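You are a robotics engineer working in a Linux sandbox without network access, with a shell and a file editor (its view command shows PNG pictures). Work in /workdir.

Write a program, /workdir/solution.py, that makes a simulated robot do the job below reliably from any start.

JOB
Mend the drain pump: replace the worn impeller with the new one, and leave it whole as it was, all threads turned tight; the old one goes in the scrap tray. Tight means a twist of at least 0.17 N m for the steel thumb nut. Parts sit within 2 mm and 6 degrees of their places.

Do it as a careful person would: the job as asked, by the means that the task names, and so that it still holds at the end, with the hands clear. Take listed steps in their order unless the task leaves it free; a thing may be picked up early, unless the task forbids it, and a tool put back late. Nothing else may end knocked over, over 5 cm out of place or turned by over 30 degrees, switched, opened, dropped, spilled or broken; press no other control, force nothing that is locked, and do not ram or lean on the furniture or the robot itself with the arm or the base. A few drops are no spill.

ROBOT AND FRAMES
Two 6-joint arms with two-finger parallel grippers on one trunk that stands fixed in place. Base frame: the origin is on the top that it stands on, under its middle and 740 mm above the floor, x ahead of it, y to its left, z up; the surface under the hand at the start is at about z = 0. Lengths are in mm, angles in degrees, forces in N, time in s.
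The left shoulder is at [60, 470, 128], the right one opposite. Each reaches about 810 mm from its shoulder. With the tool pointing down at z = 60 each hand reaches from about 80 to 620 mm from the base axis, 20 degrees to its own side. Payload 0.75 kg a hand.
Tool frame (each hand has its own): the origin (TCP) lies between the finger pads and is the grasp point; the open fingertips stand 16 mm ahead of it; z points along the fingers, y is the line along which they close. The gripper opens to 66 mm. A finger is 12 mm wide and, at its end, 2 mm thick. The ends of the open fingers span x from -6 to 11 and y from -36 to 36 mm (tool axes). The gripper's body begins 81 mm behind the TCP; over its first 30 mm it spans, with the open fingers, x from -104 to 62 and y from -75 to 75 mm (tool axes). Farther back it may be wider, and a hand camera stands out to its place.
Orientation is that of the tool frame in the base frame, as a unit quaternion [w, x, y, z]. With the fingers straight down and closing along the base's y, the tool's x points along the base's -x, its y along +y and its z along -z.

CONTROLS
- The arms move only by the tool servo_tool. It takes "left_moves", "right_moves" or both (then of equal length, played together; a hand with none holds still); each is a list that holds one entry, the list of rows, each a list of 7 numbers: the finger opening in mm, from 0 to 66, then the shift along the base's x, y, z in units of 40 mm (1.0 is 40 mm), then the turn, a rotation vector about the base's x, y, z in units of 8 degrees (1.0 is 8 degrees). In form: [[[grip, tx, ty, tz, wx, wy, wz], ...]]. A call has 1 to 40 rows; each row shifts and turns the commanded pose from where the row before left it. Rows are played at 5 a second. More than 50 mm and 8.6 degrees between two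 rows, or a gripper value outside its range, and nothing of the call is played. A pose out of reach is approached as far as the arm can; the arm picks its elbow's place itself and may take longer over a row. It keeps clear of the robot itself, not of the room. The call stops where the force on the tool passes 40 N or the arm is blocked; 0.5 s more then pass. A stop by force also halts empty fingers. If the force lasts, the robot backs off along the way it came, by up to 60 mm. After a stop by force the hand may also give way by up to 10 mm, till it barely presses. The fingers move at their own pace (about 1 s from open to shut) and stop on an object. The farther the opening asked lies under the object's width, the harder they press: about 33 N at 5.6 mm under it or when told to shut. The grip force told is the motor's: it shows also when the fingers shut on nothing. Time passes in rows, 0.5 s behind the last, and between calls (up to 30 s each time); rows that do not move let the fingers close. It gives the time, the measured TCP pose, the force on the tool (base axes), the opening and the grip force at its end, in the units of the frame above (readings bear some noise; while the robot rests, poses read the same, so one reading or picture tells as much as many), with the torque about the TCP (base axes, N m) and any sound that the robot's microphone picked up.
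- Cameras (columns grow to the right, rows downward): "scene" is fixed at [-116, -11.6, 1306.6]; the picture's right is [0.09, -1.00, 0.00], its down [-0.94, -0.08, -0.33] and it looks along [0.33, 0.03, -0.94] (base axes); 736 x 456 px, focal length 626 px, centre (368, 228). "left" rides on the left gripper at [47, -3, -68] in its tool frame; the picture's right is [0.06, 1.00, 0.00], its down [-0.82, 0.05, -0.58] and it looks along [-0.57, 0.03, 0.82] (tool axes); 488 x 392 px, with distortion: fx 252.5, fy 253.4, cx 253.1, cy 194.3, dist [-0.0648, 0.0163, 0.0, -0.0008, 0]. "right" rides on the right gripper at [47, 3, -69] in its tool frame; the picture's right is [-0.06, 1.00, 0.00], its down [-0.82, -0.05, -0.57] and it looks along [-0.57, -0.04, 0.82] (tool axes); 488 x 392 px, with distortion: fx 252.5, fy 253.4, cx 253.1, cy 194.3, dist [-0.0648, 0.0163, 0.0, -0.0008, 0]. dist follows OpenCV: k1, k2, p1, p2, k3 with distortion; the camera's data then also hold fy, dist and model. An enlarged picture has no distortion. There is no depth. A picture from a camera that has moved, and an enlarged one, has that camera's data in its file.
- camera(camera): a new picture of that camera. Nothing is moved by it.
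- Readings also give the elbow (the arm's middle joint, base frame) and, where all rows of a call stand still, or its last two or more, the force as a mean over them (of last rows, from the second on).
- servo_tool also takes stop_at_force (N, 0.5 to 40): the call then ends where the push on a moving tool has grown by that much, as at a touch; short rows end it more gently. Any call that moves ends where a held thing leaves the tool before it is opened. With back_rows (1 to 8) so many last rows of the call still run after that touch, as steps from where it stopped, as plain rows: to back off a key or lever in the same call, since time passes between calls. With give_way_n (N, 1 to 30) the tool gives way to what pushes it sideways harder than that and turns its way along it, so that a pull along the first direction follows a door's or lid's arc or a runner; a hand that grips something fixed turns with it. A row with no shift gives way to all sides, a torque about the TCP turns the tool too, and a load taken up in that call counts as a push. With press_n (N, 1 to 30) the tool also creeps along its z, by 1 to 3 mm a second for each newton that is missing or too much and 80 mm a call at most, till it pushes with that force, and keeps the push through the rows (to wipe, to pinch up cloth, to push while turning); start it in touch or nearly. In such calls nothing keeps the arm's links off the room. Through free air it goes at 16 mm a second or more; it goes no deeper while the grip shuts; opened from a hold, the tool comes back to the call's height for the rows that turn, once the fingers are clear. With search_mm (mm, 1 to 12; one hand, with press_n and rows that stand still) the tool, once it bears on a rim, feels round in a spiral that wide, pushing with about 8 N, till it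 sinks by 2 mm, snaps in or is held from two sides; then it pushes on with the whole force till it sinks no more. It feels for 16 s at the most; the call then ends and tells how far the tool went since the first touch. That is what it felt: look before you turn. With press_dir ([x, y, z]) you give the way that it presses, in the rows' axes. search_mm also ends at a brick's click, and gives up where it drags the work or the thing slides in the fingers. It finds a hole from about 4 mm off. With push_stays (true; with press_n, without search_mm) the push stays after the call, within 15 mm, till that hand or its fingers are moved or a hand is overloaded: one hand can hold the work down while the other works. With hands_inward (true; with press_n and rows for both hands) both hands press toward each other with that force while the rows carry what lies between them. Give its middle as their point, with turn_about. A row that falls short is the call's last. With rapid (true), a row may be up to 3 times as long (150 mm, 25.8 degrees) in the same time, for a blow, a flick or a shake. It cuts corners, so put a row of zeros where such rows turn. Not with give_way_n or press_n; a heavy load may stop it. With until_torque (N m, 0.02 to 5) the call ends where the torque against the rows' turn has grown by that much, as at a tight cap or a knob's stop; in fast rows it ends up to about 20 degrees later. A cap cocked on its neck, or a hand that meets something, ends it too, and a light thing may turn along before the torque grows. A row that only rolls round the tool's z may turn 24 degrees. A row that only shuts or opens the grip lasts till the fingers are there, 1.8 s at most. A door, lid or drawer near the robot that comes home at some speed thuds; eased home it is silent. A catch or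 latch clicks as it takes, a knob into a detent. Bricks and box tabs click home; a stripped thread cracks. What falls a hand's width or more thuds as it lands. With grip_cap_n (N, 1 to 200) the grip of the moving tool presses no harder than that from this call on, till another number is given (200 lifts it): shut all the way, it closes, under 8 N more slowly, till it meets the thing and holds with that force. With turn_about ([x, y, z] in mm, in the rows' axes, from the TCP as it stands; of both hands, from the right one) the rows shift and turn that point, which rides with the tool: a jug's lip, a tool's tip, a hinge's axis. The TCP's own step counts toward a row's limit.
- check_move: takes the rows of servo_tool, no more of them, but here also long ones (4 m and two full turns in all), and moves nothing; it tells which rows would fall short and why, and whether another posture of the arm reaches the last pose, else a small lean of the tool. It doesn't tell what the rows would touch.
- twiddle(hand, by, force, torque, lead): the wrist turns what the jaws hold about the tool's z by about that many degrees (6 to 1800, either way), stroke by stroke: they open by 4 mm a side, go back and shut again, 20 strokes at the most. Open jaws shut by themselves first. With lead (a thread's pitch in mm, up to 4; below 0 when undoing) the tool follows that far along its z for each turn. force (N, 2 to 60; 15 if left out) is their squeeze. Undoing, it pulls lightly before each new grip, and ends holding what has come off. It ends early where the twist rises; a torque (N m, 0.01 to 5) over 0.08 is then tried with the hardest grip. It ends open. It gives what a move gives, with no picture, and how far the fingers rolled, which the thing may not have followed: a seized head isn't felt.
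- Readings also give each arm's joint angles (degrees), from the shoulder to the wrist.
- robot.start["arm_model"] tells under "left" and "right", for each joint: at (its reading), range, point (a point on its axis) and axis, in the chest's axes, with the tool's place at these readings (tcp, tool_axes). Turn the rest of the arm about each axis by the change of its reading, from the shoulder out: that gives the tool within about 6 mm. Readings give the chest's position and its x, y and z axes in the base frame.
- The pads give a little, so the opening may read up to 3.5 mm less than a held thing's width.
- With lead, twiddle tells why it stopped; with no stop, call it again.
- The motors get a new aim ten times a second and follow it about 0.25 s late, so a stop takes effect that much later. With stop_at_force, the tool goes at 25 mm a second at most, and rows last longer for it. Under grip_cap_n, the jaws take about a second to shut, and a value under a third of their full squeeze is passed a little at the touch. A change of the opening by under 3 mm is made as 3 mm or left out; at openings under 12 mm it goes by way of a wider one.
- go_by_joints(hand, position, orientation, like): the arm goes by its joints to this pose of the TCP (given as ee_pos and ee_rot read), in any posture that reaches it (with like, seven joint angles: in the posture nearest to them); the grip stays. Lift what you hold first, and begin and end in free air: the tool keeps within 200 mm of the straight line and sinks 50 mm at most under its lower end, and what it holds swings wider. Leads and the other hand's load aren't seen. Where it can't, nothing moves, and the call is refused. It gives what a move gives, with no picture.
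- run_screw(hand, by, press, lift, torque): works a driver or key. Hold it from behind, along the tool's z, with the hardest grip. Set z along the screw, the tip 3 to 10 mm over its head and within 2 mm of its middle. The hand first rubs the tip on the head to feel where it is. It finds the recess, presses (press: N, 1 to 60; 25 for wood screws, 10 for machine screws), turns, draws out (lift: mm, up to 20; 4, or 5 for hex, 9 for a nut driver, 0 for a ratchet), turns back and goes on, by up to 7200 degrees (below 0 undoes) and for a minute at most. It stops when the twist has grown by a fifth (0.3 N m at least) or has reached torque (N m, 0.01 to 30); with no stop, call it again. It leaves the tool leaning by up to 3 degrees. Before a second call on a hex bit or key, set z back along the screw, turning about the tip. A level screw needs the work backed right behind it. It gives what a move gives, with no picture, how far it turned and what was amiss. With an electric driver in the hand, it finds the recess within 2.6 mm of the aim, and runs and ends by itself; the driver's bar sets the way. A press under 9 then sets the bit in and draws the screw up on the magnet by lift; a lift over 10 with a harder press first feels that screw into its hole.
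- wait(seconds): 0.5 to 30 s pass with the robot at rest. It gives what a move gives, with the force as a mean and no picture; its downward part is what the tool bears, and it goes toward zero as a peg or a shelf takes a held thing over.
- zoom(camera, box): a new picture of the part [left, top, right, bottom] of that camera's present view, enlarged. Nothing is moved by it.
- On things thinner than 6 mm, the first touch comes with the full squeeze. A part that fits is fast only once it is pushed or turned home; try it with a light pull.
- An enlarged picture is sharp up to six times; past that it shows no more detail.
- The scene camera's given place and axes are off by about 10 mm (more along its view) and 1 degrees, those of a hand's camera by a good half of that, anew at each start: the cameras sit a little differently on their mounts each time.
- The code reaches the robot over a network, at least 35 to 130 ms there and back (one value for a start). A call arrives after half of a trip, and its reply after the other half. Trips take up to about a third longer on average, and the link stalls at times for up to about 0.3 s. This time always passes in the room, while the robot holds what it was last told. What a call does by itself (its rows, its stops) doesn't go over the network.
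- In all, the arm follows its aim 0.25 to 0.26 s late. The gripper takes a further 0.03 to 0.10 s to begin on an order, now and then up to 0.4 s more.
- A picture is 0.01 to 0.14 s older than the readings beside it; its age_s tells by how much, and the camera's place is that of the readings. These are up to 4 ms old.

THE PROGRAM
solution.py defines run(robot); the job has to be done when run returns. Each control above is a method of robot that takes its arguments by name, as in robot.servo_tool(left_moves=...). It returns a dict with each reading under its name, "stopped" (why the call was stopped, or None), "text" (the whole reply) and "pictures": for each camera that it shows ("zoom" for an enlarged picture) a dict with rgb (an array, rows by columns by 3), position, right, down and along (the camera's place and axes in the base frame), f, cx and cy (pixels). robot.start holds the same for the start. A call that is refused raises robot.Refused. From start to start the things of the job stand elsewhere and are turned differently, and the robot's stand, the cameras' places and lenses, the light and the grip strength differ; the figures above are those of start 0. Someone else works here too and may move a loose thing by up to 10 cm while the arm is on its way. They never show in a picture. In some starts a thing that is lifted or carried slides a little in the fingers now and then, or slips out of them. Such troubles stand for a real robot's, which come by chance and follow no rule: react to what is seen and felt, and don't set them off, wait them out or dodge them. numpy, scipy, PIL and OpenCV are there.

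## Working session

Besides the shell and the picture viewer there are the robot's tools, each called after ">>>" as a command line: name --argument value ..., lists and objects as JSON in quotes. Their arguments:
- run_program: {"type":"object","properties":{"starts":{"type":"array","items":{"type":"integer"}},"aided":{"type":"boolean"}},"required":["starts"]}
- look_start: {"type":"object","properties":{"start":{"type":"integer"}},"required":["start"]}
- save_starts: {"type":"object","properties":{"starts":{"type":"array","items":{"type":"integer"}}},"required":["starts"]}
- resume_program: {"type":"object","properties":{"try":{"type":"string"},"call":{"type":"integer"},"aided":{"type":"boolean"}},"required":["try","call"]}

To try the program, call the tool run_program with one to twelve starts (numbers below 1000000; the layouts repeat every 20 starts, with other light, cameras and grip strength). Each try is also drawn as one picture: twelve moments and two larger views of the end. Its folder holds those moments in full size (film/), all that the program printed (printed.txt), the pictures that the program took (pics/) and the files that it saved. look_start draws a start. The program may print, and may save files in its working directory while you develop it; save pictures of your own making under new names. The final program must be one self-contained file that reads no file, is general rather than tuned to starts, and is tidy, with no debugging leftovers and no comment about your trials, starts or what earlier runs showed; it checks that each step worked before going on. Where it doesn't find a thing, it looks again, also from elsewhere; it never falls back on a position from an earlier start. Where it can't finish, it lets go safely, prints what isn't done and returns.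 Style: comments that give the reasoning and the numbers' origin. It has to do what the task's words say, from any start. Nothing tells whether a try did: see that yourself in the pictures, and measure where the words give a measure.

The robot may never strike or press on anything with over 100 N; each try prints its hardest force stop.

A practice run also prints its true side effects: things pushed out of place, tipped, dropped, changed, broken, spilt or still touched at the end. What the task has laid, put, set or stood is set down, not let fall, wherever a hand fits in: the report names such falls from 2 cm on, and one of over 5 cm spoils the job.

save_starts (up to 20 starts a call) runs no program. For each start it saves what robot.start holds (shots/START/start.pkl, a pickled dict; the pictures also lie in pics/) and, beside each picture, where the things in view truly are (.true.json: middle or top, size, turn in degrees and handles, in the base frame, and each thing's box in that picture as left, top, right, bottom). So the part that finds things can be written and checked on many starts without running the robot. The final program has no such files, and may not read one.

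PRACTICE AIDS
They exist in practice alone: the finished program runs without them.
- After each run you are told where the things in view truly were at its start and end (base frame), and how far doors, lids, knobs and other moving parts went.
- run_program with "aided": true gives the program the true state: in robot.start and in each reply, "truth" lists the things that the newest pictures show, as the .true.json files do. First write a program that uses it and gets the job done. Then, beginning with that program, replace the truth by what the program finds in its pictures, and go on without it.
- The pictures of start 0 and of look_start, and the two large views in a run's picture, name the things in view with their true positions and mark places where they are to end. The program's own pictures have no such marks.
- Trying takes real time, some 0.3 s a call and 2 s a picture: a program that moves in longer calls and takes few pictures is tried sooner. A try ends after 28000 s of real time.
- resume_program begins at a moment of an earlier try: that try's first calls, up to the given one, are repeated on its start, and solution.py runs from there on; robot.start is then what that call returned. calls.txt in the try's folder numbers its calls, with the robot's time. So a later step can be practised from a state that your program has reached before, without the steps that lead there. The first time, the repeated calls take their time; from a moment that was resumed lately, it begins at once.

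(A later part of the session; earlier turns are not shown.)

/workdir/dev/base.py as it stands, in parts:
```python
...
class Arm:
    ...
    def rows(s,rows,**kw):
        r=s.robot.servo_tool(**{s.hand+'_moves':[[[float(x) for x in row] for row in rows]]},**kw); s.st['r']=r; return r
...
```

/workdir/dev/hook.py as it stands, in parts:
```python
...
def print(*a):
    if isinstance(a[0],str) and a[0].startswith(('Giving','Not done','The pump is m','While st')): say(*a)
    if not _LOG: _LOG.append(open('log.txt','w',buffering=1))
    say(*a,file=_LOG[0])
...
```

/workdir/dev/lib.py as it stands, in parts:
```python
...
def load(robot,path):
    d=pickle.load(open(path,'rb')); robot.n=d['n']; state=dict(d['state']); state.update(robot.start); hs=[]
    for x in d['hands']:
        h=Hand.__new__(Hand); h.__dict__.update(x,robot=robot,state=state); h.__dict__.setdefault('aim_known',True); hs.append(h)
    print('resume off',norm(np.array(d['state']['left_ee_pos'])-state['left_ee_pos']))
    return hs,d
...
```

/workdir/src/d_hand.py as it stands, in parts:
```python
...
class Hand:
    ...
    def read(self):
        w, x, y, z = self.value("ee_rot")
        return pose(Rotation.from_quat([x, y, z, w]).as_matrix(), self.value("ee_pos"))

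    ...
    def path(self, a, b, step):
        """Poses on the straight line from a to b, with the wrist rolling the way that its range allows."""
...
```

>>> run_program --starts '[210,211,212,213,214,215,216,217,218,219,224,235]' --aided false

```text
start 210: the program ran to its end; ended at 943 s after 696 calls; force stops 0; side effects: none; picture: runs/048_start210/film.png
truly, at the start (base frame, mm): pump motor middle [284.0, -50.0, 56.0], turned -132.0 degrees; new impeller middle [345.0, 240.0, 18.0], turned -101.0 degrees; pump cover middle [282.0, -47.0, 113.0], turned -132.0 degrees; steel thumb nut middle [321.0, -2.0, 103.0], turned -132.0 degrees; steel thumb nut middle [242.0, -92.0, 103.0], turned -132.0 degrees; scrap tray top [356.0, -347.0, 4.0], turned -88.0 degrees; scrap tray middle [356.0, -347.0, 18.0], turned -88.0 degrees; pump leaflet middle [546.0, -95.0, 133.0], turned -90.0 degrees; pump parts tray middle [346.0, 301.0, 8.0], turned -101.0 degrees
truly, at the end (base frame, mm): pump motor middle [284.0, -64.0, 56.0], turned -137.0 degrees; pump cover middle [281.0, -61.0, 113.0], turned -137.0 degrees; steel thumb nut middle [326.0, -20.0, 103.0], turned -103.0 degrees; steel thumb nut middle [238.0, -102.0, 103.0], turned -34.0 degrees; worn impeller middle [355.0, -351.0, 18.0], turned -172.0 degrees; scrap tray top [356.0, -347.0, 4.0], turned -88.0 degrees; scrap tray middle [356.0, -347.0, 18.0], turned -88.0 degrees; pump parts tray middle [346.0, 301.0, 8.0], turned -101.0 degrees
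Looking again, as the strainer is not where it was.
A thumb nut is tightened to 0.32 N m.
A thumb nut is tightened to 0.35 N m.
The pump is mended.

start 211: the program ran to its end; ended at 912 s after 655 calls; force stops 0; side effects: none; picture: runs/048_start211/film.png
truly, at the start (base frame, mm): pump motor middle [337.0, 80.0, 56.0], turned -121.0 degrees; new impeller middle [340.0, 340.0, 18.0], turned -79.0 degrees; lint strainer middle [334.0, 82.0, 95.0], turned -121.0 degrees; pump cover middle [334.0, 82.0, 113.0], turned -121.0 degrees; steel thumb nut middle [365.0, 133.0, 103.0], turned -121.0 degrees; steel thumb nut middle [303.0, 31.0, 103.0], turned -121.0 degrees; scrap tray top [344.0, -179.0, 4.0], turned -67.0 degrees; scrap tray middle [344.0, -179.0, 18.0], turned -67.0 degrees; pump leaflet middle [575.0, -69.0, 133.0], turned -82.0 degrees; pump parts tray middle [319.0, 397.0, 8.0], turned -79.0 degrees
truly, at the end (base frame, mm): pump motor middle [328.0, 84.0, 56.0], turned -124.0 degrees; new impeller middle [325.0, 86.0, 82.0], turned -114.0 degrees; lint strainer middle [325.0, 86.0, 95.0], turned 145.0 degrees; pump cover middle [325.0, 87.0, 113.0], turned -124.0 degrees; steel thumb nut middle [359.0, 135.0, 103.0], turned -18.0 degrees; steel thumb nut middle [292.0, 36.0, 103.0], turned -21.0 degrees; worn impeller middle [345.0, -180.0, 18.0], turned 151.0 degrees; scrap tray top [344.0, -179.0, 4.0], turned -67.0 degrees; pump parts tray middle [319.0, 397.0, 8.0], turned -79.0 degrees; scrap tray middle [344.0, -179.0, 18.0], turned -67.0 degrees
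A thumb nut is tightened to 0.32 N m.
A thumb nut is tightened to 0.30 N m.
The pump is mended.

start 212: the program ran to its end; ended at 2025 s after 1119 calls; force stops 1, the hardest at 49 N; side effects: drain nut on the floor; picture: runs/048_start212/film.png
truly, at the start (base frame, mm): pump motor middle [244.0, 44.0, 56.0], turned -156.0 degrees; new impeller middle [347.0, 300.0, 18.0], turned -89.0 degrees; pump cover middle [243.0, 47.0, 113.0], turned -156.0 degrees; steel thumb nut middle [298.0, 71.0, 103.0], turned -156.0 degrees; steel thumb nut middle [188.0, 23.0, 103.0], turned -156.0 degrees; scrap tray top [330.0, -272.0, 4.0], turned -89.0 degrees; scrap tray middle [330.0, -272.0, 18.0], turned -89.0 degrees; pump leaflet middle [562.0, -23.0, 133.0], turned -104.0 degrees; pump parts tray middle [336.0, 360.0, 8.0], turned -89.0 degrees
truly, at the end (base frame, mm): pump motor middle [244.0, 45.0, 56.0], turned -155.0 degrees; new impeller middle [347.0, 300.0, 18.0], turned -89.0 degrees; pump cover middle [243.0, 49.0, 113.0], turned -154.0 degrees; steel thumb nut middle [381.0, 162.0, 9.0], turned 19.0 degrees; scrap tray top [330.0, -272.0, 4.0], turned -89.0 degrees; pump parts tray middle [336.0, 360.0, 8.0], turned -89.0 degrees; scrap tray middle [330.0, -272.0, 18.0], turned -89.0 degrees
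Looking again, as the thumb nut has left the fingers.
Looking again, as the thumb nut is not to be found.
Looking again, as the thumb nut is not to be found.
Looking again, as the thumb nut is not to be found.
Looking again, as go_by_joints is refused for the right hand: it found no way there; nothing moved.
Looking again, as go_by_joints is refused for the right hand: it found no way there; nothing moved.
Looking again, as the thumb nut is not to be found.
Looking again, as the thumb nut is not to be found.
Looking again, as the thumb nut is not to be found.
Giving up, as the thumb nut is not to be found.
Not done: take off the thumb nut; take off the cover; take off the strainer; put the worn impeller in the scrap tray; fit the new impeller; fit the strainer; fit the cover; screw the thumb nut tight; screw the thumb nut tight; see that the worn impeller is still in the scrap tray.

start 213: the program ran to its end; ended at 920 s after 669 calls; force stops 0; side effects: none; picture: runs/048_start213/film.png
truly, at the start (base frame, mm): pump motor middle [224.0, -141.0, 56.0], turned -61.0 degrees; new impeller middle [307.0, 217.0, 18.0], turned -90.0 degrees; pump cover middle [221.0, -143.0, 113.0], turned -61.0 degrees; steel thumb nut middle [192.0, -90.0, 103.0], turned -61.0 degrees; steel thumb nut middle [249.0, -195.0, 103.0], turned -61.0 degrees; scrap tray top [272.0, -342.0, 4.0], turned -88.0 degrees; scrap tray middle [272.0, -342.0, 18.0], turned -88.0 degrees; pump parts tray middle [297.0, 277.0, 8.0], turned -90.0 degrees; pump leaflet middle [509.0, -129.0, 133.0], turned -75.0 degrees
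truly, at the end (base frame, mm): pump motor middle [211.0, -152.0, 56.0], turned -62.0 degrees; new impeller middle [207.0, -154.0, 82.0], turned -120.0 degrees; pump cover middle [207.0, -154.0, 113.0], turned -62.0 degrees; steel thumb nut middle [180.0, -101.0, 103.0], turned 36.0 degrees; steel thumb nut middle [236.0, -207.0, 103.0], turned -118.0 degrees; worn impeller middle [268.0, -343.0, 18.0], turned -94.0 degrees; scrap tray top [272.0, -342.0, 4.0], turned -88.0 degrees; scrap tray middle [272.0, -342.0, 18.0], turned -88.0 degrees; pump parts tray middle [297.0, 277.0, 8.0], turned -90.0 degrees; pump leaflet middle [509.0, -129.0, 133.0], turned -75.0 degrees
Looking again, as the new impeller is not where it was.
A thumb nut is tightened to 0.30 N m.
A thumb nut is tightened to 0.32 N m.
The pump is mended.

start 214: the program ran to its end; ended at 992 s after 748 calls; force stops 0; side effects: none; picture: runs/048_start214/film.png
truly, at the start (base frame, mm): pump motor middle [235.0, 12.0, 56.0], turned -157.0 degrees; new impeller middle [368.0, 311.0, 18.0], turned -81.0 degrees; pump cover middle [234.0, 15.0, 113.0], turned -157.0 degrees; steel thumb nut middle [289.0, 39.0, 103.0], turned -157.0 degrees; steel thumb nut middle [179.0, -8.0, 103.0], turned -157.0 degrees; scrap tray top [417.0, -258.0, 4.0], turned -72.0 degrees; scrap tray middle [417.0, -258.0, 18.0], turned -72.0 degrees; pump leaflet middle [610.0, 50.0, 133.0], turned -90.0 degrees; pump parts tray middle [348.0, 368.0, 8.0], turned -81.0 degrees
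truly, at the end (base frame, mm): pump motor middle [236.0, 14.0, 56.0], turned -154.0 degrees; new impeller middle [234.0, 18.0, 82.0], turned -137.0 degrees; pump cover middle [234.0, 17.0, 113.0], turned -153.0 degrees; steel thumb nut middle [288.0, 44.0, 103.0], turned -40.0 degrees; steel thumb nut middle [180.0, -9.0, 103.0], turned -68.0 degrees; worn impeller middle [416.0, -260.0, 18.0], turned 173.0 degrees; scrap tray top [417.0, -258.0, 4.0], turned -72.0 degrees; pump parts tray middle [348.0, 368.0, 8.0], turned -81.0 degrees; scrap tray middle [417.0, -258.0, 18.0], turned -72.0 degrees
A thumb nut is tightened to 0.35 N m.
A thumb nut is tightened to 0.32 N m.
The pump is mended.

start 215: the program ran to its end; ended at 997 s after 729 calls; force stops 0; side effects: none; picture: runs/048_start215/film.png
truly, at the start (base frame, mm): pump motor middle [402.0, -40.0, 56.0], turned -118.0 degrees; new impeller middle [308.0, 298.0, 18.0], turned -98.0 degrees; lint strainer middle [399.0, -38.0, 95.0], turned -118.0 degrees; pump cover middle [399.0, -38.0, 113.0], turned -118.0 degrees; steel thumb nut middle [427.0, 15.0, 103.0], turned -118.0 degrees; steel thumb nut middle [371.0, -91.0, 103.0], turned -118.0 degrees; scrap tray top [367.0, -261.0, 4.0], turned -59.0 degrees; scrap tray middle [367.0, -261.0, 18.0], turned -59.0 degrees; pump leaflet middle [608.0, 30.0, 133.0], turned -89.0 degrees; pump parts tray middle [307.0, 359.0, 8.0], turned -98.0 degrees
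truly, at the end (base frame, mm): pump motor middle [399.0, -38.0, 56.0], turned -116.0 degrees; new impeller middle [396.0, -37.0, 82.0], turned -163.0 degrees; lint strainer middle [396.0, -37.0, 95.0], turned -114.0 degrees; pump cover middle [395.0, -38.0, 113.0], turned -115.0 degrees; steel thumb nut middle [422.0, 17.0, 103.0], turned -10.0 degrees; steel thumb nut middle [370.0, -91.0, 103.0], turned 7.0 degrees; worn impeller middle [369.0, -262.0, 18.0], turned -133.0 degrees; scrap tray top [367.0, -261.0, 4.0], turned -59.0 degrees; pump parts tray middle [307.0, 359.0, 8.0], turned -98.0 degrees; scrap tray middle [367.0, -261.0, 18.0], turned -59.0 degrees
A thumb nut is tightened to 0.33 N m.
A thumb nut is tightened to 0.35 N m.
The pump is mended.

start 216: the program ran to its end; ended at 887 s after 662 calls; force stops 0; side effects: none; picture: runs/048_start216/film.png
truly, at the start (base frame, mm): pump motor middle [338.0, 15.0, 56.0], turned -45.0 degrees; new impeller middle [353.0, 335.0, 18.0], turned -86.0 degrees; lint strainer middle [335.0, 12.0, 95.0], turned -45.0 degrees; pump cover middle [335.0, 12.0, 113.0], turned -45.0 degrees; steel thumb nut middle [293.0, 54.0, 103.0], turned -45.0 degrees; steel thumb nut middle [377.0, -30.0, 103.0], turned -45.0 degrees; scrap tray top [364.0, -203.0, 4.0], turned -81.0 degrees; scrap tray middle [364.0, -203.0, 18.0], turned -81.0 degrees; pump leaflet middle [587.0, 14.0, 133.0], turned -91.0 degrees; pump parts tray middle [339.0, 394.0, 8.0], turned -86.0 degrees
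truly, at the end (base frame, mm): pump motor middle [334.0, 13.0, 56.0], turned -50.0 degrees; new impeller middle [331.0, 11.0, 82.0], turned -132.0 degrees; lint strainer middle [331.0, 10.0, 95.0], turned -50.0 degrees; pump cover middle [330.0, 11.0, 113.0], turned -50.0 degrees; steel thumb nut middle [292.0, 56.0, 103.0], turned 103.0 degrees; steel thumb nut middle [369.0, -36.0, 103.0], turned 78.0 degrees; worn impeller middle [363.0, -204.0, 18.0], turned -136.0 degrees; scrap tray top [364.0, -203.0, 4.0], turned -81.0 degrees; pump parts tray middle [339.0, 394.0, 8.0], turned -86.0 degrees; scrap tray middle [364.0, -203.0, 18.0], turned -81.0 degrees
A thumb nut is tightened to 0.33 N m.
A thumb nut is tightened to 0.30 N m.
The pump is mended.

start 217: the program ran to its end; ended at 955 s after 719 calls; force stops 0; side effects: none; picture: runs/048_start217/film.png
truly, at the start (base frame, mm): pump motor middle [375.0, 42.0, 56.0], turned -79.0 degrees; new impeller middle [310.0, 300.0, 18.0], turned -96.0 degrees; lint strainer middle [371.0, 42.0, 95.0], turned -79.0 degrees; pump cover middle [371.0, 42.0, 113.0], turned -79.0 degrees; steel thumb nut middle [360.0, 101.0, 103.0], turned -79.0 degrees; steel thumb nut middle [383.0, -17.0, 103.0], turned -79.0 degrees; scrap tray top [331.0, -180.0, 4.0], turned -99.0 degrees; scrap tray middle [331.0, -180.0, 18.0], turned -99.0 degrees; pump leaflet middle [601.0, 18.0, 133.0], turned -85.0 degrees; pump parts tray middle [306.0, 361.0, 8.0], turned -96.0 degrees
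truly, at the end (base frame, mm): pump motor middle [374.0, 42.0, 56.0], turned -79.0 degrees; new impeller middle [370.0, 42.0, 82.0], turned -127.0 degrees; lint strainer middle [370.0, 42.0, 95.0], turned -80.0 degrees; pump cover middle [369.0, 43.0, 113.0], turned -79.0 degrees; steel thumb nut middle [359.0, 101.0, 103.0], turned -36.0 degrees; steel thumb nut middle [382.0, -17.0, 103.0], turned 1.0 degrees; worn impeller middle [329.0, -182.0, 18.0], turned -125.0 degrees; scrap tray top [331.0, -180.0, 4.0], turned -99.0 degrees; pump parts tray middle [306.0, 361.0, 8.0], turned -96.0 degrees; scrap tray middle [331.0, -180.0, 18.0], turned -99.0 degrees
Looking again, as the new impeller is not where it was.
A thumb nut is tightened to 0.32 N m.
A thumb nut is tightened to 0.36 N m.
The pump is mended.

start 218: the program ran to its end; ended at 979 s after 686 calls; force stops 0; side effects: none; picture: runs/048_start218/film.png
truly, at the start (base frame, mm): pump motor middle [291.0, 72.0, 56.0], turned -42.0 degrees; new impeller middle [355.0, 288.0, 18.0], turned -96.0 degrees; lint strainer middle [288.0, 70.0, 95.0], turned -42.0 degrees; pump cover middle [288.0, 70.0, 113.0], turned -42.0 degrees; steel thumb nut middle [244.0, 109.0, 103.0], turned -42.0 degrees; steel thumb nut middle [333.0, 30.0, 103.0], turned -42.0 degrees; scrap tray top [407.0, -210.0, 4.0], turned -89.0 degrees; scrap tray middle [407.0, -210.0, 18.0], turned -89.0 degrees; pump parts tray middle [352.0, 348.0, 8.0], turned -96.0 degrees; pump leaflet middle [609.0, 15.0, 133.0], turned -90.0 degrees
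truly, at the end (base frame, mm): pump motor middle [288.0, 80.0, 56.0], turned -41.0 degrees; new impeller middle [286.0, 78.0, 82.0], turned -133.0 degrees; lint strainer middle [286.0, 77.0, 95.0], turned -46.0 degrees; pump cover middle [286.0, 77.0, 113.0], turned -42.0 degrees; steel thumb nut middle [241.0, 117.0, 103.0], turned 55.0 degrees; steel thumb nut middle [331.0, 38.0, 103.0], turned -51.0 degrees; worn impeller middle [405.0, -211.0, 18.0], turned -89.0 degrees; scrap tray top [407.0, -210.0, 4.0], turned -89.0 degrees; pump parts tray middle [352.0, 348.0, 8.0], turned -96.0 degrees; scrap tray middle [407.0, -210.0, 18.0], turned -89.0 degrees
Looking again, as the strainer does not sit right.
A thumb nut is tightened to 0.30 N m.
A thumb nut is tightened to 0.31 N m.
The pump is mended.

start 219: the program ran to its end; ended at 966 s after 704 calls; force stops 0; side effects: none; picture: runs/048_start219/film.png
truly, at the start (base frame, mm): pump motor middle [280.0, 58.0, 56.0], turned -164.0 degrees; new impeller middle [320.0, 310.0, 18.0], turned -90.0 degrees; lint strainer middle [279.0, 61.0, 95.0], turned -164.0 degrees; pump cover middle [279.0, 61.0, 113.0], turned -164.0 degrees; steel thumb nut middle [337.0, 77.0, 103.0], turned -164.0 degrees; steel thumb nut middle [221.0, 45.0, 103.0], turned -164.0 degrees; scrap tray top [306.0, -288.0, 4.0], turned -107.0 degrees; scrap tray middle [306.0, -288.0, 18.0], turned -107.0 degrees; pump parts tray middle [310.0, 370.0, 8.0], turned -90.0 degrees; pump leaflet middle [609.0, -47.0, 133.0], turned -88.0 degrees
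truly, at the end (base frame, mm): pump motor middle [279.0, 62.0, 56.0], turned -164.0 degrees; new impeller middle [278.0, 66.0, 82.0], turned -121.0 degrees; lint strainer middle [278.0, 66.0, 95.0], turned -138.0 degrees; pump cover middle [278.0, 66.0, 113.0], turned -164.0 degrees; steel thumb nut middle [335.0, 83.0, 103.0], turned -119.0 degrees; steel thumb nut middle [220.0, 49.0, 103.0], turned -105.0 degrees; worn impeller middle [306.0, -287.0, 18.0], turned 101.0 degrees; scrap tray top [306.0, -288.0, 4.0], turned -107.0 degrees; pump parts tray middle [310.0, 370.0, 8.0], turned -90.0 degrees; scrap tray middle [306.0, -288.0, 18.0], turned -107.0 degrees
Looking again, as the new impeller is not where it was.
A thumb nut is tightened to 0.35 N m.
A thumb nut is tightened to 0.29 N m.
The pump is mended.

start 224: the program ran to its end; ended at 953 s after 705 calls; force stops 0; side effects: none; picture: runs/048_start224/film.png
truly, at the start (base frame, mm): pump motor middle [338.0, -33.0, 56.0], turned -42.0 degrees; new impeller middle [345.0, 230.0, 18.0], turned -70.0 degrees; lint strainer middle [336.0, -35.0, 95.0], turned -42.0 degrees; pump cover middle [336.0, -35.0, 113.0], turned -42.0 degrees; steel thumb nut middle [291.0, 5.0, 103.0], turned -42.0 degrees; steel thumb nut middle [381.0, -75.0, 103.0], turned -42.0 degrees; scrap tray top [373.0, -282.0, 4.0], turned -75.0 degrees; scrap tray middle [373.0, -282.0, 18.0], turned -75.0 degrees; pump leaflet middle [612.0, -52.0, 133.0], turned -89.0 degrees; pump parts tray middle [315.0, 283.0, 8.0], turned -70.0 degrees
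truly, at the end (base frame, mm): pump motor middle [337.0, -33.0, 56.0], turned -40.0 degrees; lint strainer middle [335.0, -36.0, 95.0], turned -133.0 degrees; pump cover middle [335.0, -36.0, 113.0], turned -41.0 degrees; steel thumb nut middle [289.0, 3.0, 103.0], turned 72.0 degrees; steel thumb nut middle [381.0, -74.0, 103.0], turned 70.0 degrees; worn impeller middle [374.0, -280.0, 18.0], turned -68.0 degrees; scrap tray top [373.0, -282.0, 4.0], turned -75.0 degrees; scrap tray middle [373.0, -282.0, 18.0], turned -75.0 degrees; pump parts tray middle [315.0, 283.0, 8.0], turned -70.0 degrees
Looking again, as the strainer is not where it was.
A thumb nut is tightened to 0.28 N m.
A thumb nut is tightened to 0.33 N m.
The pump is mended.

start 235: the program ran to its end; ended at 1486 s after 1137 calls; force stops 0; side effects: none; picture: runs/048_start235/film.png
truly, at the start (base frame, mm): pump motor middle [402.0, -40.0, 56.0], turned -118.0 degrees; new impeller middle [308.0, 298.0, 18.0], turned -98.0 degrees; lint strainer middle [399.0, -38.0, 95.0], turned -118.0 degrees; pump cover middle [399.0, -38.0, 113.0], turned -118.0 degrees; steel thumb nut middle [427.0, 15.0, 103.0], turned -118.0 degrees; steel thumb nut middle [371.0, -91.0, 103.0], turned -118.0 degrees; scrap tray top [367.0, -261.0, 4.0], turned -59.0 degrees; scrap tray middle [367.0, -261.0, 18.0], turned -59.0 degrees; pump leaflet middle [608.0, 30.0, 133.0], turned -89.0 degrees; pump parts tray middle [307.0, 359.0, 8.0], turned -98.0 degrees
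truly, at the end (base frame, mm): pump motor middle [404.0, -34.0, 56.0], turned -115.0 degrees; lint strainer middle [401.0, -33.0, 95.0], turned -115.0 degrees; pump cover middle [402.0, -32.0, 113.0], turned -116.0 degrees; steel thumb nut middle [427.0, 22.0, 103.0], turned 97.0 degrees; steel thumb nut middle [375.0, -87.0, 103.0], turned -94.0 degrees; worn impeller middle [364.0, -269.0, 18.0], turned -135.0 degrees; scrap tray top [367.0, -261.0, 4.0], turned -59.0 degrees; pump parts tray middle [307.0, 359.0, 8.0], turned -98.0 degrees; scrap tray middle [367.0, -261.0, 18.0], turned -59.0 degrees
Looking again, as the left hand is stopped: stopped in row 7 (left hand): the held thing left the tool; the commanded pose is now the measured one.
Looking again, as the new impeller is not where it was.
A thumb nut is tightened to 0.33 N m.
Looking again, as the thumb nut has left the fingers.
Looking again, as a thumb nut is not on its stud.
Looking again, as a thumb nut is not on its stud.
A thumb nut is tightened to 0.32 N m.
Looking again, as a thumb nut is not on its stud.
Looking again, as a thumb nut is not on its stud.
A thumb nut is tightened to 0.31 N m.
The pump is mended.
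```

```bash
cd /workdir; md5sum solution.py; sed -n '195,262p' runs/048_start212/calls.txt | awk '{printf "%s:%s:%s  ",$1,$2,substr($4,1,4)} END{print ""}'; ls runs/048_start212/pics | grep png | awk -F_ '$1>180 && $1<300' | tr '\n' ' '; ls runs/048_start212/film
```

```text
081b70eaba19442a99b0ec5083ff0c40  solution.py
195:307.2:serv  196:308.4:serv  197:310.4:serv  198:310.6:zoom  199:312.2:serv  200:314.2:serv  201:316.6:serv  202:317.9:serv  203:319.9:serv  204:320.0:zoom  205:321.7:serv  206:323.5:serv  207:325.9:serv  208:327.2:serv  209:329.3:serv  210:329.4:zoom  211:331.0:serv  212:332.8:serv  213:335.3:serv  214:336.5:serv  215:338.7:serv  216:338.8:zoom  217:340.3:serv  218:342.5:serv  219:344.9:serv  220:346.1:serv  221:348.2:serv  222:348.3:zoom  223:350.1:serv  224:351.5:serv  225:351.6:zoom  226:352.8:serv  227:353.6:serv  228:354.5:serv  229:354.6:zoom  230:356.0:serv  231:357.2:serv  232:358.2:serv  233:359.6:serv  234:359.7:zoom  235:362.1:serv  236:363.8:serv  237:365.0:serv  238:368.2:serv  239:369.1:go_b  240:371.7:serv  241:371.8:zoom  242:374.6:serv  243:374.7:came  244:377.4:serv  245:377.5:came  246:380.1:serv  247:380.2:came  248:382.9:serv  249:383.0:came  250:388.1:serv  251:388.2:zoom  252:390.4:serv  253:390.5:came  254:390.6:zoom  255:395.5:serv  256:395.6:zoom  257:396.8:serv  258:397.7:go_b  259:397.8:zoom  260:402.0:serv  261:404.2:go_b  262:404.3:zoom  
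181_zoom.png 187_zoom.png 194_zoom.png 201_zoom.png 207_zoom.png 217_zoom.png 225_zoom.png 231_zoom.png 238_zoom.png 244_zoom.png 251_zoom.png 257_zoom.png 261_zoom.png 265_zoom.png 270_zoom.png 278_zoom.png 280_left.png 282_left.png 284_right.png 286_right.png 288_zoom.png 291_left.png 292_zoom.png 294_zoom.png 297_zoom.png 00_0s.png
01_60s.png
02_115s.png
03_182s.png
04_281s.png
05_436s.png
06_712s.png
07_878s.png
08_1087s.png
09_1346s.png
10_1660s.png
11_2025s.png
```

View /workdir/runs/048_start212/film.png

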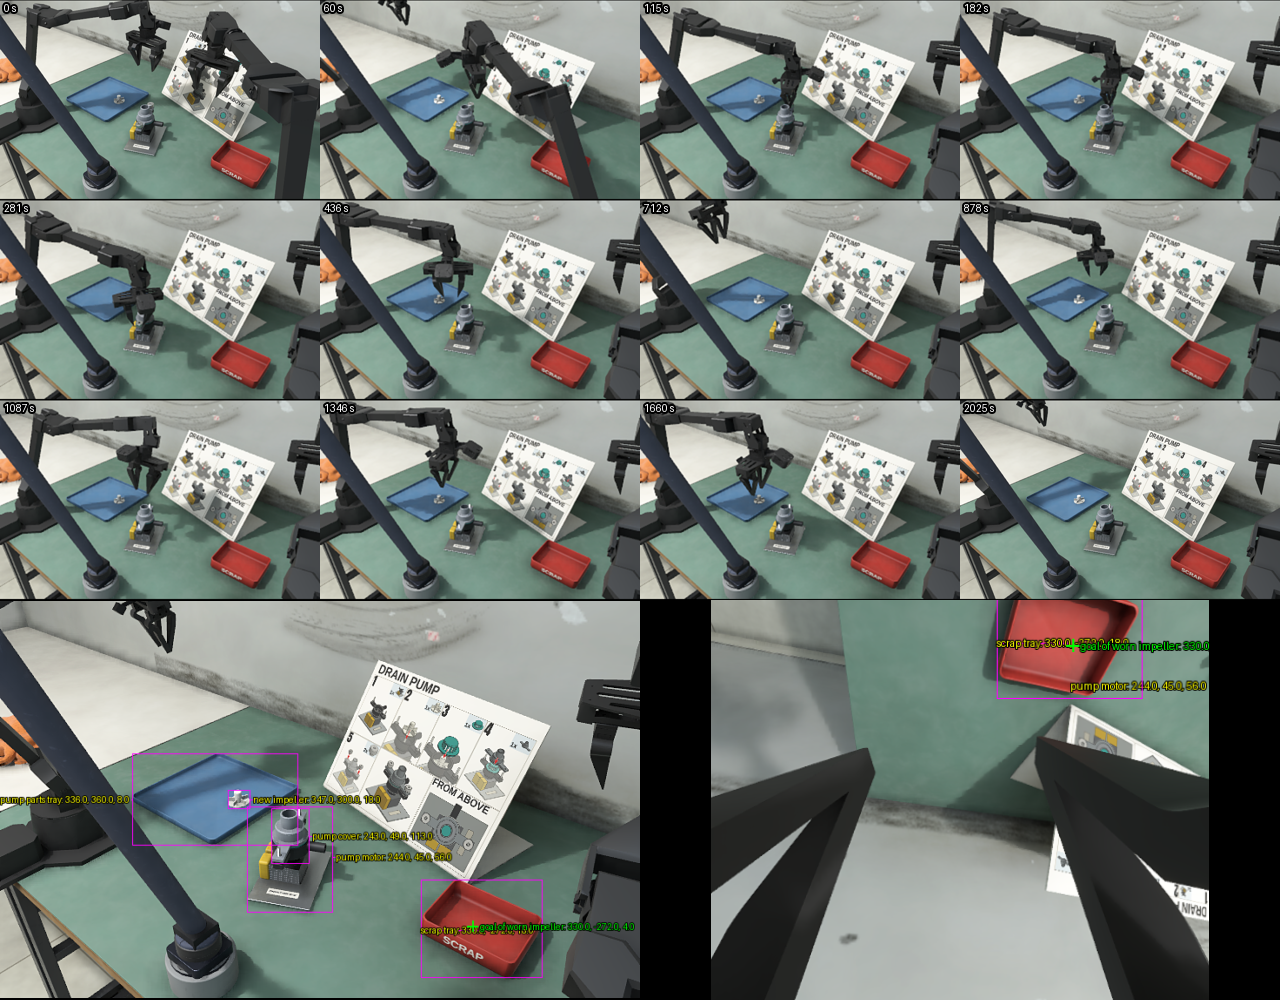

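```bash
cd /workdir && python3 - <<'EOF'
import cv2,numpy as np
fs=['251_zoom','257_zoom','261_zoom','265_zoom','270_zoom','280_left']
ims=[cv2.resize(cv2.imread('runs/048_start212/pics/%s.png'%f),(488,392)) for f in fs]
cv2.imwrite('/tmp/m.png',np.vstack([np.hstack(ims[:3]),np.hstack(ims[3:])]))
EOF
sed -n 60,90p src/e_job.py; sed -n '/def see_held/,$p' src/e_job.py
```

```text
        return shift(z=point[2] - self.lowest(T)) @ T

    def box(self, T, margin=0):
        corners = apply(T, around(np.zeros(3), self.radius + self.ears, 0, self.height))
        return np.vstack([around(corner, margin, 0, 0) for corner in corners])

    def surroundings(self, point, radius):
        """A box that holds the part wherever it lies within radius of this point."""
        return around(point, radius + self.radius + self.ears, 0, 2 * self.radius)

    def footing(self, T):
        """The middles of circles of the part's radius that cover it at T."""
        return apply(T, [(x, 0, self.height / 2) for x in (-self.ears, 0, self.ears)])

    def shows_its_colour(self, view, T, others):
        inside = apply(T, np.vstack([0.3 * solid.middle + 0.7 * skeleton([solid], 4) for solid in self.solids]))
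        pixels = view.project(inside[unhidden(view, inside, others)])
        col, row = pixels[view.shows(pixels)].astype(int).T
        rgb = view.rgb[row, col] + 3.0
        return len(rgb) > 5 and all(lo < np.median(rgb[:, k] / rgb[:, 0]) < hi
                                    for k, (lo, hi) in enumerate(self.colour, 1))

    def fits(self, view, poses, radius, others, slack):
        """The best fits of the part in a picture, from these poses and all within radius of them."""
        if self.ears:  # first its round body, then their direction
            poses, radius = [T @ pose(rot_z(yaw)) for T in search(view, self.solids[:3], poses, radius, step=2)
                             for yaw in range(-90, 90, 3)], 2
        return [fit(view, self.solids, T, (12, 8, 5, 3, 2), others, slack, self.height / 2 * UP)
                for T in search(view, self.solids, poses, radius, step=max(1.5, radius / 35))]


    def see_held(self, hand):
        """Refreshes the held part's pose in the fingers, where it may have slid or tipped."""
        part = hand.part
        view = hand.look(part.box(self.place(part), 5))
        view.pose = hand.mount  # so the fit is in the tool's frame, where the pads centre the part in y
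        pinch = apply(inv(hand.held), PINCH)

        def refine(x=0, z=0, tip=0):
            return fit(view, part.solids, shift(x, 0, z) @ turn_at(rot([0, tip, 0]), PINCH) @ hand.held,
                       (24, 14, 8, 5, 3, 2), slack=(4, 1, 4, 1.5, 5, 5), pivot=pinch)
        held, score = refine()
        if score < 0.68:
            held, score = best(itertools.starmap(refine, itertools.product((-4, 0, 4), (0, 5), (-15, 0, 15))))
        note("held", score, apply(held, pinch), swing(-UP, held[:3, 2]), view=view, items=[(part.solids, held)])  # DBG
        if score >= FOUND:
            hand.held = held

    def see(self, hand, part, radius):
        """Refreshes the pose of a part that should be within radius of where it was."""
        if part.fitted:
            return self.see_pump(hand)
        view, standing = hand.look(part.box(part.pose, radius)), tilt(part.pose) < 1
        slack = (5, 5, 2, 1, 1, 5) if standing else (5, 5)
        T, score = best(part.fits(view, [part.pose], radius, [(self.pump_solids(), self.pump)], slack))
        note("loose", part.name, score, *([] if T is None else [T[:3, 3], T[:3, 3] - part.pose[:3, 3], tilt(T)]), view=view, items=[(part.solids, part.pose if T is None else T)])  # DBG
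        if score < FOUND:
            raise Trouble(f"the {part.name} is not where it was")
        part.pose = upright(T) if standing else T

    # -------- parts that have got away

    def seat_free(self, part):
        return not any(other.fitted and (other.seat == part.seat).all() for other in self.parts if other is not part)

    def on_pump(self, part):
        """Looks whether a part is in or squarely over its seat."""
        part.fitted = self.seat_free(part)
        if part.fitted:
            self.go(part.hand, part.hand.watching(apply(self.home(part), part.pinch * UP), 75))
            part.fitted = self.see_fitted(part.hand, part)
        return part.fitted

    def seek(self, views, part, point, radius):
        """Looks in these pictures for a part that lies any way up, within radius of a point and about on its level.

        A round part seen from one end fits part of its model seen from the other, so the pose that accounts for
        the most edges wins, not the one that misses the fewest.
        """
        others, unsure, found = self.bodies(part), 3 if point[2] < 10 else 12, []
        places = [other.middle(self.place(other)) for other in self.parts
                  if other is not part and self.place(other) is not None]

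        def length(view, T):  # of the edges that should show; their points are 4 pixels apart
            return 4 * len(match(view, part.solids, T, others)[0]) * norm(part.middle(T) - view.pose[:3, 3]) / view.f
        if part.colour is not TEAL:  # nothing else has that colour, and the strainer's rims may lie over the housing's
            for view in views:
                claim(view, others)
        for view, tip in itertools.product(views, (0, 25, *part.lying)):  # at 25 degrees it leans on something
            yaws = range(0, 360, 20) if tip % 180 else [0]
            poses = [part.resting(rot_z(yaw) @ rot([tip, 0, 0]), point) for yaw in yaws]
            for T, score in part.fits(view, poses, radius, others, (8, 8, unsure, 8, 8, 10)):
                if score >= FOUND and length(view, T) > 4 * part.radius and part.shows_its_colour(view, T, others):
                    evidence = length(view, T) * (score - 0.5)
                    for second in (second for second in views if second is not view):
                        T, score = fit(second, part.solids, T, (14, 8, 5, 3, 2), others, (2, 2), part.height / 2 * UP)
                        evidence += length(second, T) * (score - 0.5)
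                    if part.lowest(T) > -5 and all(norm(part.middle(T) - place) > 15 for place in places):
                        found.append((T, evidence))
        T, evidence = best(found)
        for view in views: note("seek", part.name, point, *([] if T is None else [part.middle(T), part.lowest(T), tilt(T), round(evidence), sorted({(round(tilt(T) / 5) * 5, int(round(e, -1))) for T, e in found}, key=lambda x: -x[1])[:5]]), view=view, items=[(part.solids, T) for T in [T] if T is not None])  # DBG
        if evidence < 2.5 * part.radius * (len(views) - 1) or T is None:  # a true pose gets over 5 times the radius
            return False
        part.pose = turn_at(rot(swing(T[:3, 2], UP)), part.middle(T)) @ T if tilt(T) < 6 else T
        return True

    def inspect(self, part, radius):
        """Seeks a part from close above the place where it is thought to be. It is seen from two sides, for one
        picture of a circle leaves two ways in which it may be tipped."""
        middle, views, obstacles = part.middle(part.pose), [], self.obstacles(part)
        hand, point = self.hand_for(middle), np.r_[middle[:2], max(0, part.lowest(part.pose))]
        for side in (1, -1):
            poses = [hand.watching(middle, distance, side * roll, lean)
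                     for lean in (0, 20, 35) for distance in (100, 130, 170, 220) for roll in (70, 100, 40, 15)]
            faults = [self.faults(hand, T, 66, obstacles) for T in poses]
            if min(faults) >= BARRED:
                continue
            self.go(hand, poses[np.argmin(faults)])
            views.append(hand.look(part.surroundings(point, radius)))
        if not self.seek(views, part, point, radius):
            return False
        self.rims = rims_beside(views, (part.solids, part.pose))
        return True

    def find_loose(self, part, near):
        """Looks for a part from above this point, from above the pump and then over the whole table. Each odd
        patch in a picture is enlarged, and so are the point and the pump, on which a part could hardly be
        told apart. What seems to be the part has to be borne out from close by."""
        near, pump = near * [1, 1, 0], self.pump[:3, 3] * [1, 1, 0]
        hands = sorted(self.hands, key=lambda hand: hand.distance(near))
        stations = [(hands[0], hands[0].watching(near, 230), [(near, 55)]),
                    (self.hand_for(pump), self.hand_for(pump).watching(pump + 50 * UP, 190),
                     [(pump + level * UP, 85) for level in (88, 112, 0, 48, 132)]),
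                    *((hand, hand.overlooking(inward, lean), []) for hand in hands
                      for inward, lean in ((65, 15), (15, 15), (10, -10), (60, -10)))]
        for hand, station, places in stations:
            part.pose = None
            self.go(hand, station)
            things = [point for point in odd_things(hand.look(), self.bodies(part))
                      if self.hand_for(point).distance(point) < 740 and not self.table.near_leaflet(point, 4)]
            things = sorted(things, key=lambda point: norm(point - near))[:6]
            for point, radius in [(point + self.table.floor(point) * UP, 30) for point in things] + places:
                if self.seek([hand.look(part.surroundings(point, radius))], part, point, radius):
                    if self.inspect(part, 15):
                        return
                    part.pose = None
                    self.go(hand, station)
        part.pose = shift(*near)
        raise Trouble(f"the {part.name} is not to be found")
```

View /tmp/m.png

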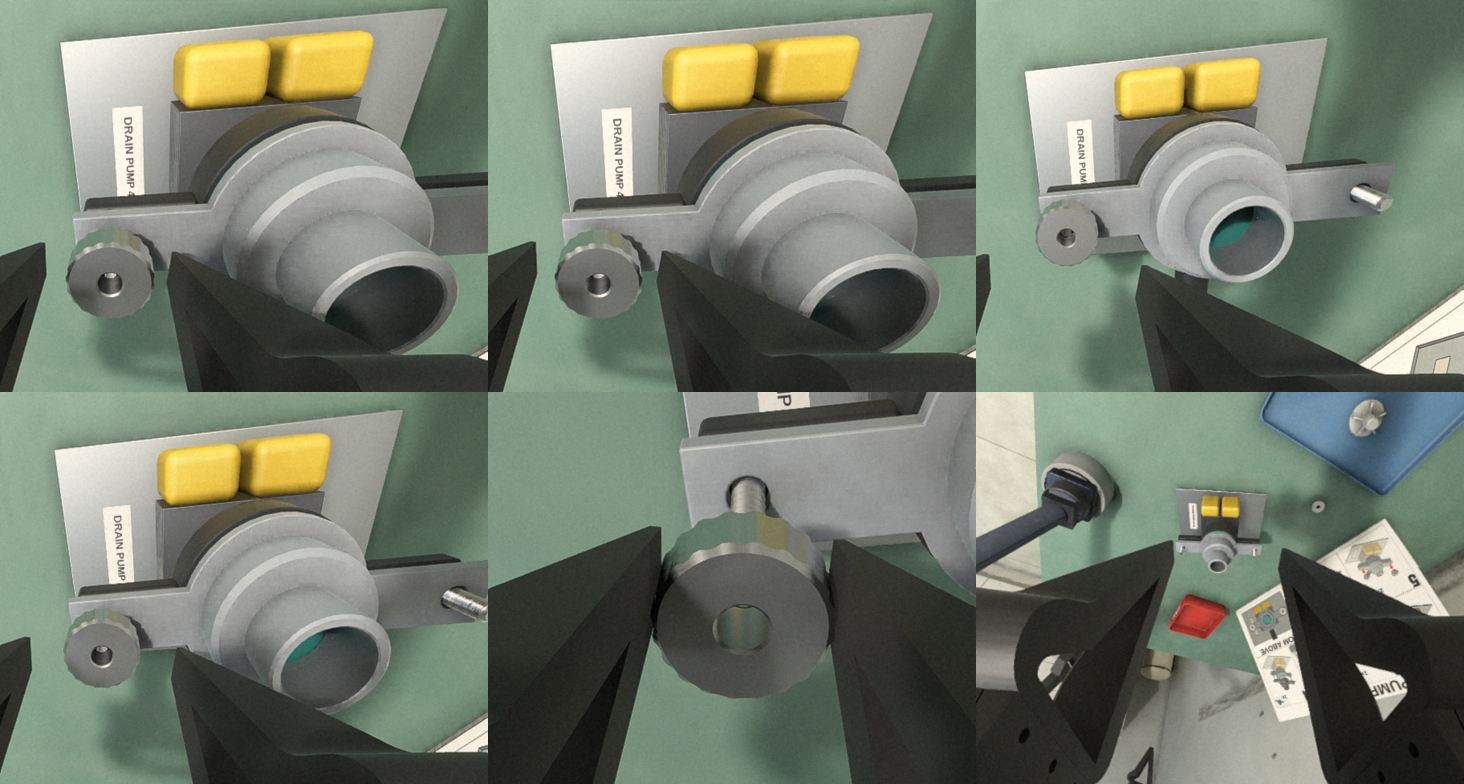

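```bash
cd /workdir && python3 - <<'EOF'
import glob,json,os,numpy as np
d='runs/048_start212'
C=[l.split() for l in open(d+'/calls.txt') if l[0].isdigit()]
pics=sorted(glob.glob(d+'/pics/*.json'),key=lambda f:int(os.path.basename(f).split('_')[0]))
pics=[p for p in pics if not os.path.basename(p).startswith('000') and 'true' not in p]
print(len(pics),sum(c[3] in('zoom','camera') for c in C)); print(open(pics[60]).read()[:600])
k=0;t=0;rows=[]
for c in C:
    dt=float(c[1])-t;t=float(c[1]);pos=None
    if c[3] in('zoom','camera') and k<len(pics):
        j=json.load(open(pics[k]));k+=1;pos=j
    rows.append((int(c[0]),c[3],dt,pos))
last=None
for i,(n,w,dt,j) in enumerate(rows):
    if w=='go_by_joints':
        nx=next((r[3] for r in rows[i:] if r[3]),None)
        key=[q for q in nx if 'pos' in q][0]
        print(n,'%.1f'%dt,'prev %.1f'%rows[i-1][2],'next',rows[i+1][1][:4],np.round(nx[key]).astype(int),end=' | ')
EOF
```

```text
600 600
{"position": [171.3, 95.1, 250.4], "right": [0.9371, 0.3454, -0.0493], "down": [0.3157, -0.7791, 0.5416], "along": [0.1487, -0.5231, -0.8392], "f": 419.8, "cx": 88.0, "cy": 343.5, "age_s": 0.038}
2 0.9 prev 2.9 next serv [242 418 406] | 8 0.9 prev 3.1 next serv [ 242 -420  407] | 239 0.9 prev 3.2 next serv [132 300 408] | 258 0.9 prev 1.2 next zoom [-168  118  252] | 261 2.2 prev 4.2 next zoom [228 153 293] | 370 1.1 prev 4.3 next zoom [-88 116 267] | 379 1.6 prev 6.2 next zoom [267 -37 157] | 466 2.4 prev 3.9 next zoom [-185 -105  206] | 469 2.4 prev 3.3 next zoom [ 170 -279  426] | 490 0.8 prev 4.4 next zoom [-69 117 265] | 514 1.7 prev 4.1 next zoom [-177 -103  241] | 527 2.3 prev 4.0 next zoom [204 147 310] | 608 0.8 prev 4.2 next zoom [-64 117 265] | 619 1.9 prev 3.1 next zoom [392  81 162] | 698 1.6 prev 3.9 next serv [131 300 405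] | 716 0.9 prev 3.6 next serv [129 300 405] | 
```

```bash
cd /workdir && for s in 210 211 213 214 215 216 217 218 219 224 235; do echo -n "$s: "; awk '{dt=$2-t; t=$2; if ($4=="go_by_joints") printf "%s(%.1f) ",$1,dt} END{print ""}' runs/048_start$s/calls.txt; done
```

```text
210: 2(0.8) 8(0.8) 
211: 2(0.9) 8(0.9) 
213: 2(0.8) 8(0.8) 
214: 2(0.9) 8(0.9) 
215: 2(1.0) 8(0.9) 
216: 2(0.8) 8(0.8) 
217: 2(0.8) 8(0.8) 
218: 2(0.9) 8(0.8) 
219: 2(0.8) 8(0.9) 
224: 2(0.8) 8(0.8) 
235: 2(0.9) 8(0.8) 71(0.9) 674(0.9) 
```

```bash
cd /workdir && python3 - <<'EOF'
import glob,json,os,numpy as np,cv2
d='runs/048_start212'
C=[l.split() for l in open(d+'/calls.txt') if l[0].isdigit()]
pics=sorted(glob.glob(d+'/pics/*.json'),key=lambda f:int(os.path.basename(f).split('_')[0]))
pics=[p for p in pics if not os.path.basename(p).startswith('000') and 'true' not in p]
calls=[int(c[0]) for c in C if c[3] in('zoom','camera')]
P=dict(zip(calls,pics)); ims=[]
for n in (253,254,256,259,371,467):
    j=json.load(open(P[n])); p=np.array(j['position']); a=np.array(j['along'])
    u=a+(244-j['cx'])/j['f']*np.array(j['right'])+(196-j['cy'])/j['f']*np.array(j['down'])
    print(n,p,'looks at',(p-u*p[2]/u[2]).round())
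    ims.append(cv2.resize(cv2.imread(P[n][:-4]+'png'),(488,392)))
cv2.imwrite('/tmp/m.png',np.vstack([np.hstack(ims[:3]),np.hstack(ims[3:])]))
import collections
print(sorted({tuple((np.array(json.load(open(P[n]))['position'])/20).round().astype(int)*20) for n in calls if n>240 and np.hypot(*json.load(open(P[n]))['position'][:2])<230}).__repr__().replace('np.int64',''))
EOF
grep -n "def odd_things" -A32 src/c_vision.py; grep -n "class Table" -A75 src/c_vision.py
```

```text
253 [228.5 154.5 293.7] looks at [301. -16.   0.]
254 [228.5 154.6 294. ] looks at [71. 29.  0.]
256 [-176.   108.3  249.5] looks at [-1. 27. -0.]
259 [-168.3  118.4  252.4] looks at [-2. 28.  0.]
371 [-87.9 115.5 267.1] looks at [ 0. 17.  0.]
467 [-184.9 -104.7  206.2] looks at [-25.  -5.   0.]
[((-180), (-100), (200)), ((-180), (-100), (240)), ((-180), (100), (240)), ((-160), (120), (260)), ((-100), (180), (240)), ((-80), (120), (260)), ((-60), (120), (260)), ((-20), (200), (240)), ((120), (-140), (160)), ((120), (60), (240)), ((120), (60), (260)), ((120), (60), (280)), ((120), (80), (260)), ((120), (80), (280)), ((160), (100), (240)), ((160), (140), (300)), ((180), (-40), (140)), ((180), (100), (240)), ((180), (100), (260)), ((200), (-60), (240)), ((200), (60), (240)), ((220), (60), (240))]
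220:def odd_things(view, bodies):
221-    """Where the picture shows something of a part's size that is neither mat nor tray nor one of these bodies."""
222-    masks = colour_masks(view.rgb)
223-    known = (mat_mask(view.rgb) | masks["blue"] | masks["red"]) | view.blocked
224-    for solids, T in bodies:
225-        for solid in solids:
226-            pixels = np.clip(view.project(apply(T, skeleton([solid], 4))), -2000, 2000)
227-            cv2.fillConvexPoly(known, cv2.convexHull(np.round(pixels).astype(np.int32)), 1)
228-    for pixel, area in blobs(opened(known == 0, 4), 3):
229-        point = view.on_plane(pixel, 12)
230-        if 60 < area * (norm(point - view.pose[:3, 3]) / view.f) ** 2 < 9000:  # mm2, with its shadow
231-            yield point * [1, 1, 0]
232-
233-
234-def find_tray(views, near, others):
235-    """The pose of the red scrap tray, within 120 mm of a point, and the share of it that is seen. Its outline
236-    is laid over the pictures so as to hold the most red and the least of anything else."""
237-    cell, votes = 4, 0
238-    span = np.arange(-220, 221, cell)
239-    points = np.array([(near[0] + x, near[1] + y, 28) for x in span for y in span])  # just under its rim
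240-    for view in views:
241-        seen = view.shows(view.project(points)) & unhidden(view, points, others)
242-        votes += seen * np.where(view.covers(colour_masks(view.rgb)["red"], points), 1, -1)
243-    votes = np.sign(votes).reshape(len(span), -1).astype(np.float32)
244-    x, y = np.mgrid[-100:101:cell, -100:101:cell]
245-    found = []
246-    for yaw in range(0, 180, 3):
247-        c, s, _ = heading(yaw)
248-        outline = (np.abs(c * x + s * y) < SCRAP_TRAY.hi[0]) & (np.abs(c * y - s * x) < SCRAP_TRAY.hi[1])
249-        share = cv2.filter2D(votes, -1, outline.astype(np.float32), borderType=cv2.BORDER_CONSTANT) / outline.sum()
250-        middle = points[share.ravel() >= share.max() - 0.005].mean(0)
251-        found.append((pose(rot_z(yaw), middle * [1, 1, 0]), share.max()))
252-    for view in views: note("tray", best(found)[0][:3, 3], best(found)[1], view=view, items=[([SCRAP_TRAY], best(found)[0])])  # DBG
279:class Table:
280-    """A map of the table, put together from the hands' pictures: where the bare mat is, and the trays."""
281-    CELL = 4
282-    POINTS = np.moveaxis(np.mgrid[0:800:CELL, -640:640:CELL, 0:1][..., 0], 0, 2).astype(float)
283-
284-    def __init__(self, views, pump):
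285-        self.mat, self.blue, self.red, beside_pump = np.zeros((4, *self.POINTS.shape[:2]), bool)
286-        points = self.POINTS.reshape(-1, 3)
287-        for view in views:
288-            clear, masks = unhidden(view, points, [pump]), colour_masks(view.rgb)
289-            mat, blue, red = ((clear & view.covers(mask, points)).reshape(self.mat.shape)
290-                              for mask in (mat_mask(view.rgb), masks["blue"], masks["red"]))
291-            self.mat, self.blue, self.red = self.mat | mat, self.blue | blue, self.red | red
292-            beside_pump |= clear.reshape(mat.shape)
293-        # What is at the back, wider than any part and neither mat (as specks of its print seem) nor tray nor
294-        # pump, is the leaflet.
295-        low = opened(self.mat, 7) | opened(self.blue, 7) | self.red | ~beside_pump | (self.POINTS[..., 0] < 280)
296-        self.from_leaflet = self.reach(~opened(~low, 19))
297-        # The wall stands where the mat ends.
298-        self.wall = np.median([self.POINTS[strip, 0, 0].max() for strip in opened(self.mat, 7).T if strip.any()] or [0])
299-        # Seen from aside, the parts tray's low rim hides or mimics up to 20 mm of its floor.
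300-        self.room = np.maximum(self.reach(self.mat), self.reach(self.blue & ~self.mat) - 20)
301-
302-    def reach(self, layer):
303-        """How far a layer reaches round each cell."""
304-        return cv2.distanceTransform(cv2.medianBlur(layer.astype(np.uint8), 3), cv2.DIST_L2, 5) * self.CELL
305-
306-    def at(self, layer, points):
307-        cells = np.round((points - self.POINTS[0, 0])[..., :2] / self.CELL).astype(int)
308-        row, col = np.moveaxis(np.clip(cells, 0, np.array(layer.shape) - 1), -1, 0)
309-        return layer[row, col]
310-
311-    def middle(self, layer):
312-        """The middle of a layer's largest patch, or of the table if it has none."""
313-        patches = blobs(layer, 5)
314-        col, row = patches[0][0] if patches else np.array(layer.shape[::-1]) / 2
315-        return self.POINTS[int(row), int(col)]
316-
317-    def floor(self, point):
318-        """The height of the mat, or of a tray's floor, at this point."""
319-        return TRAY_FLOOR * self.at((self.blue | self.red) & ~self.mat, point)
320-
321-    def near_leaflet(self, points, margin):
322-        """The leaflet leans back by 0.5 mm for each mm of height; 0.3 are counted on."""
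323-        return self.at(self.from_leaflet, points - points[..., 2:] * [0.3, 0, 0]) < margin
324-
325-
```

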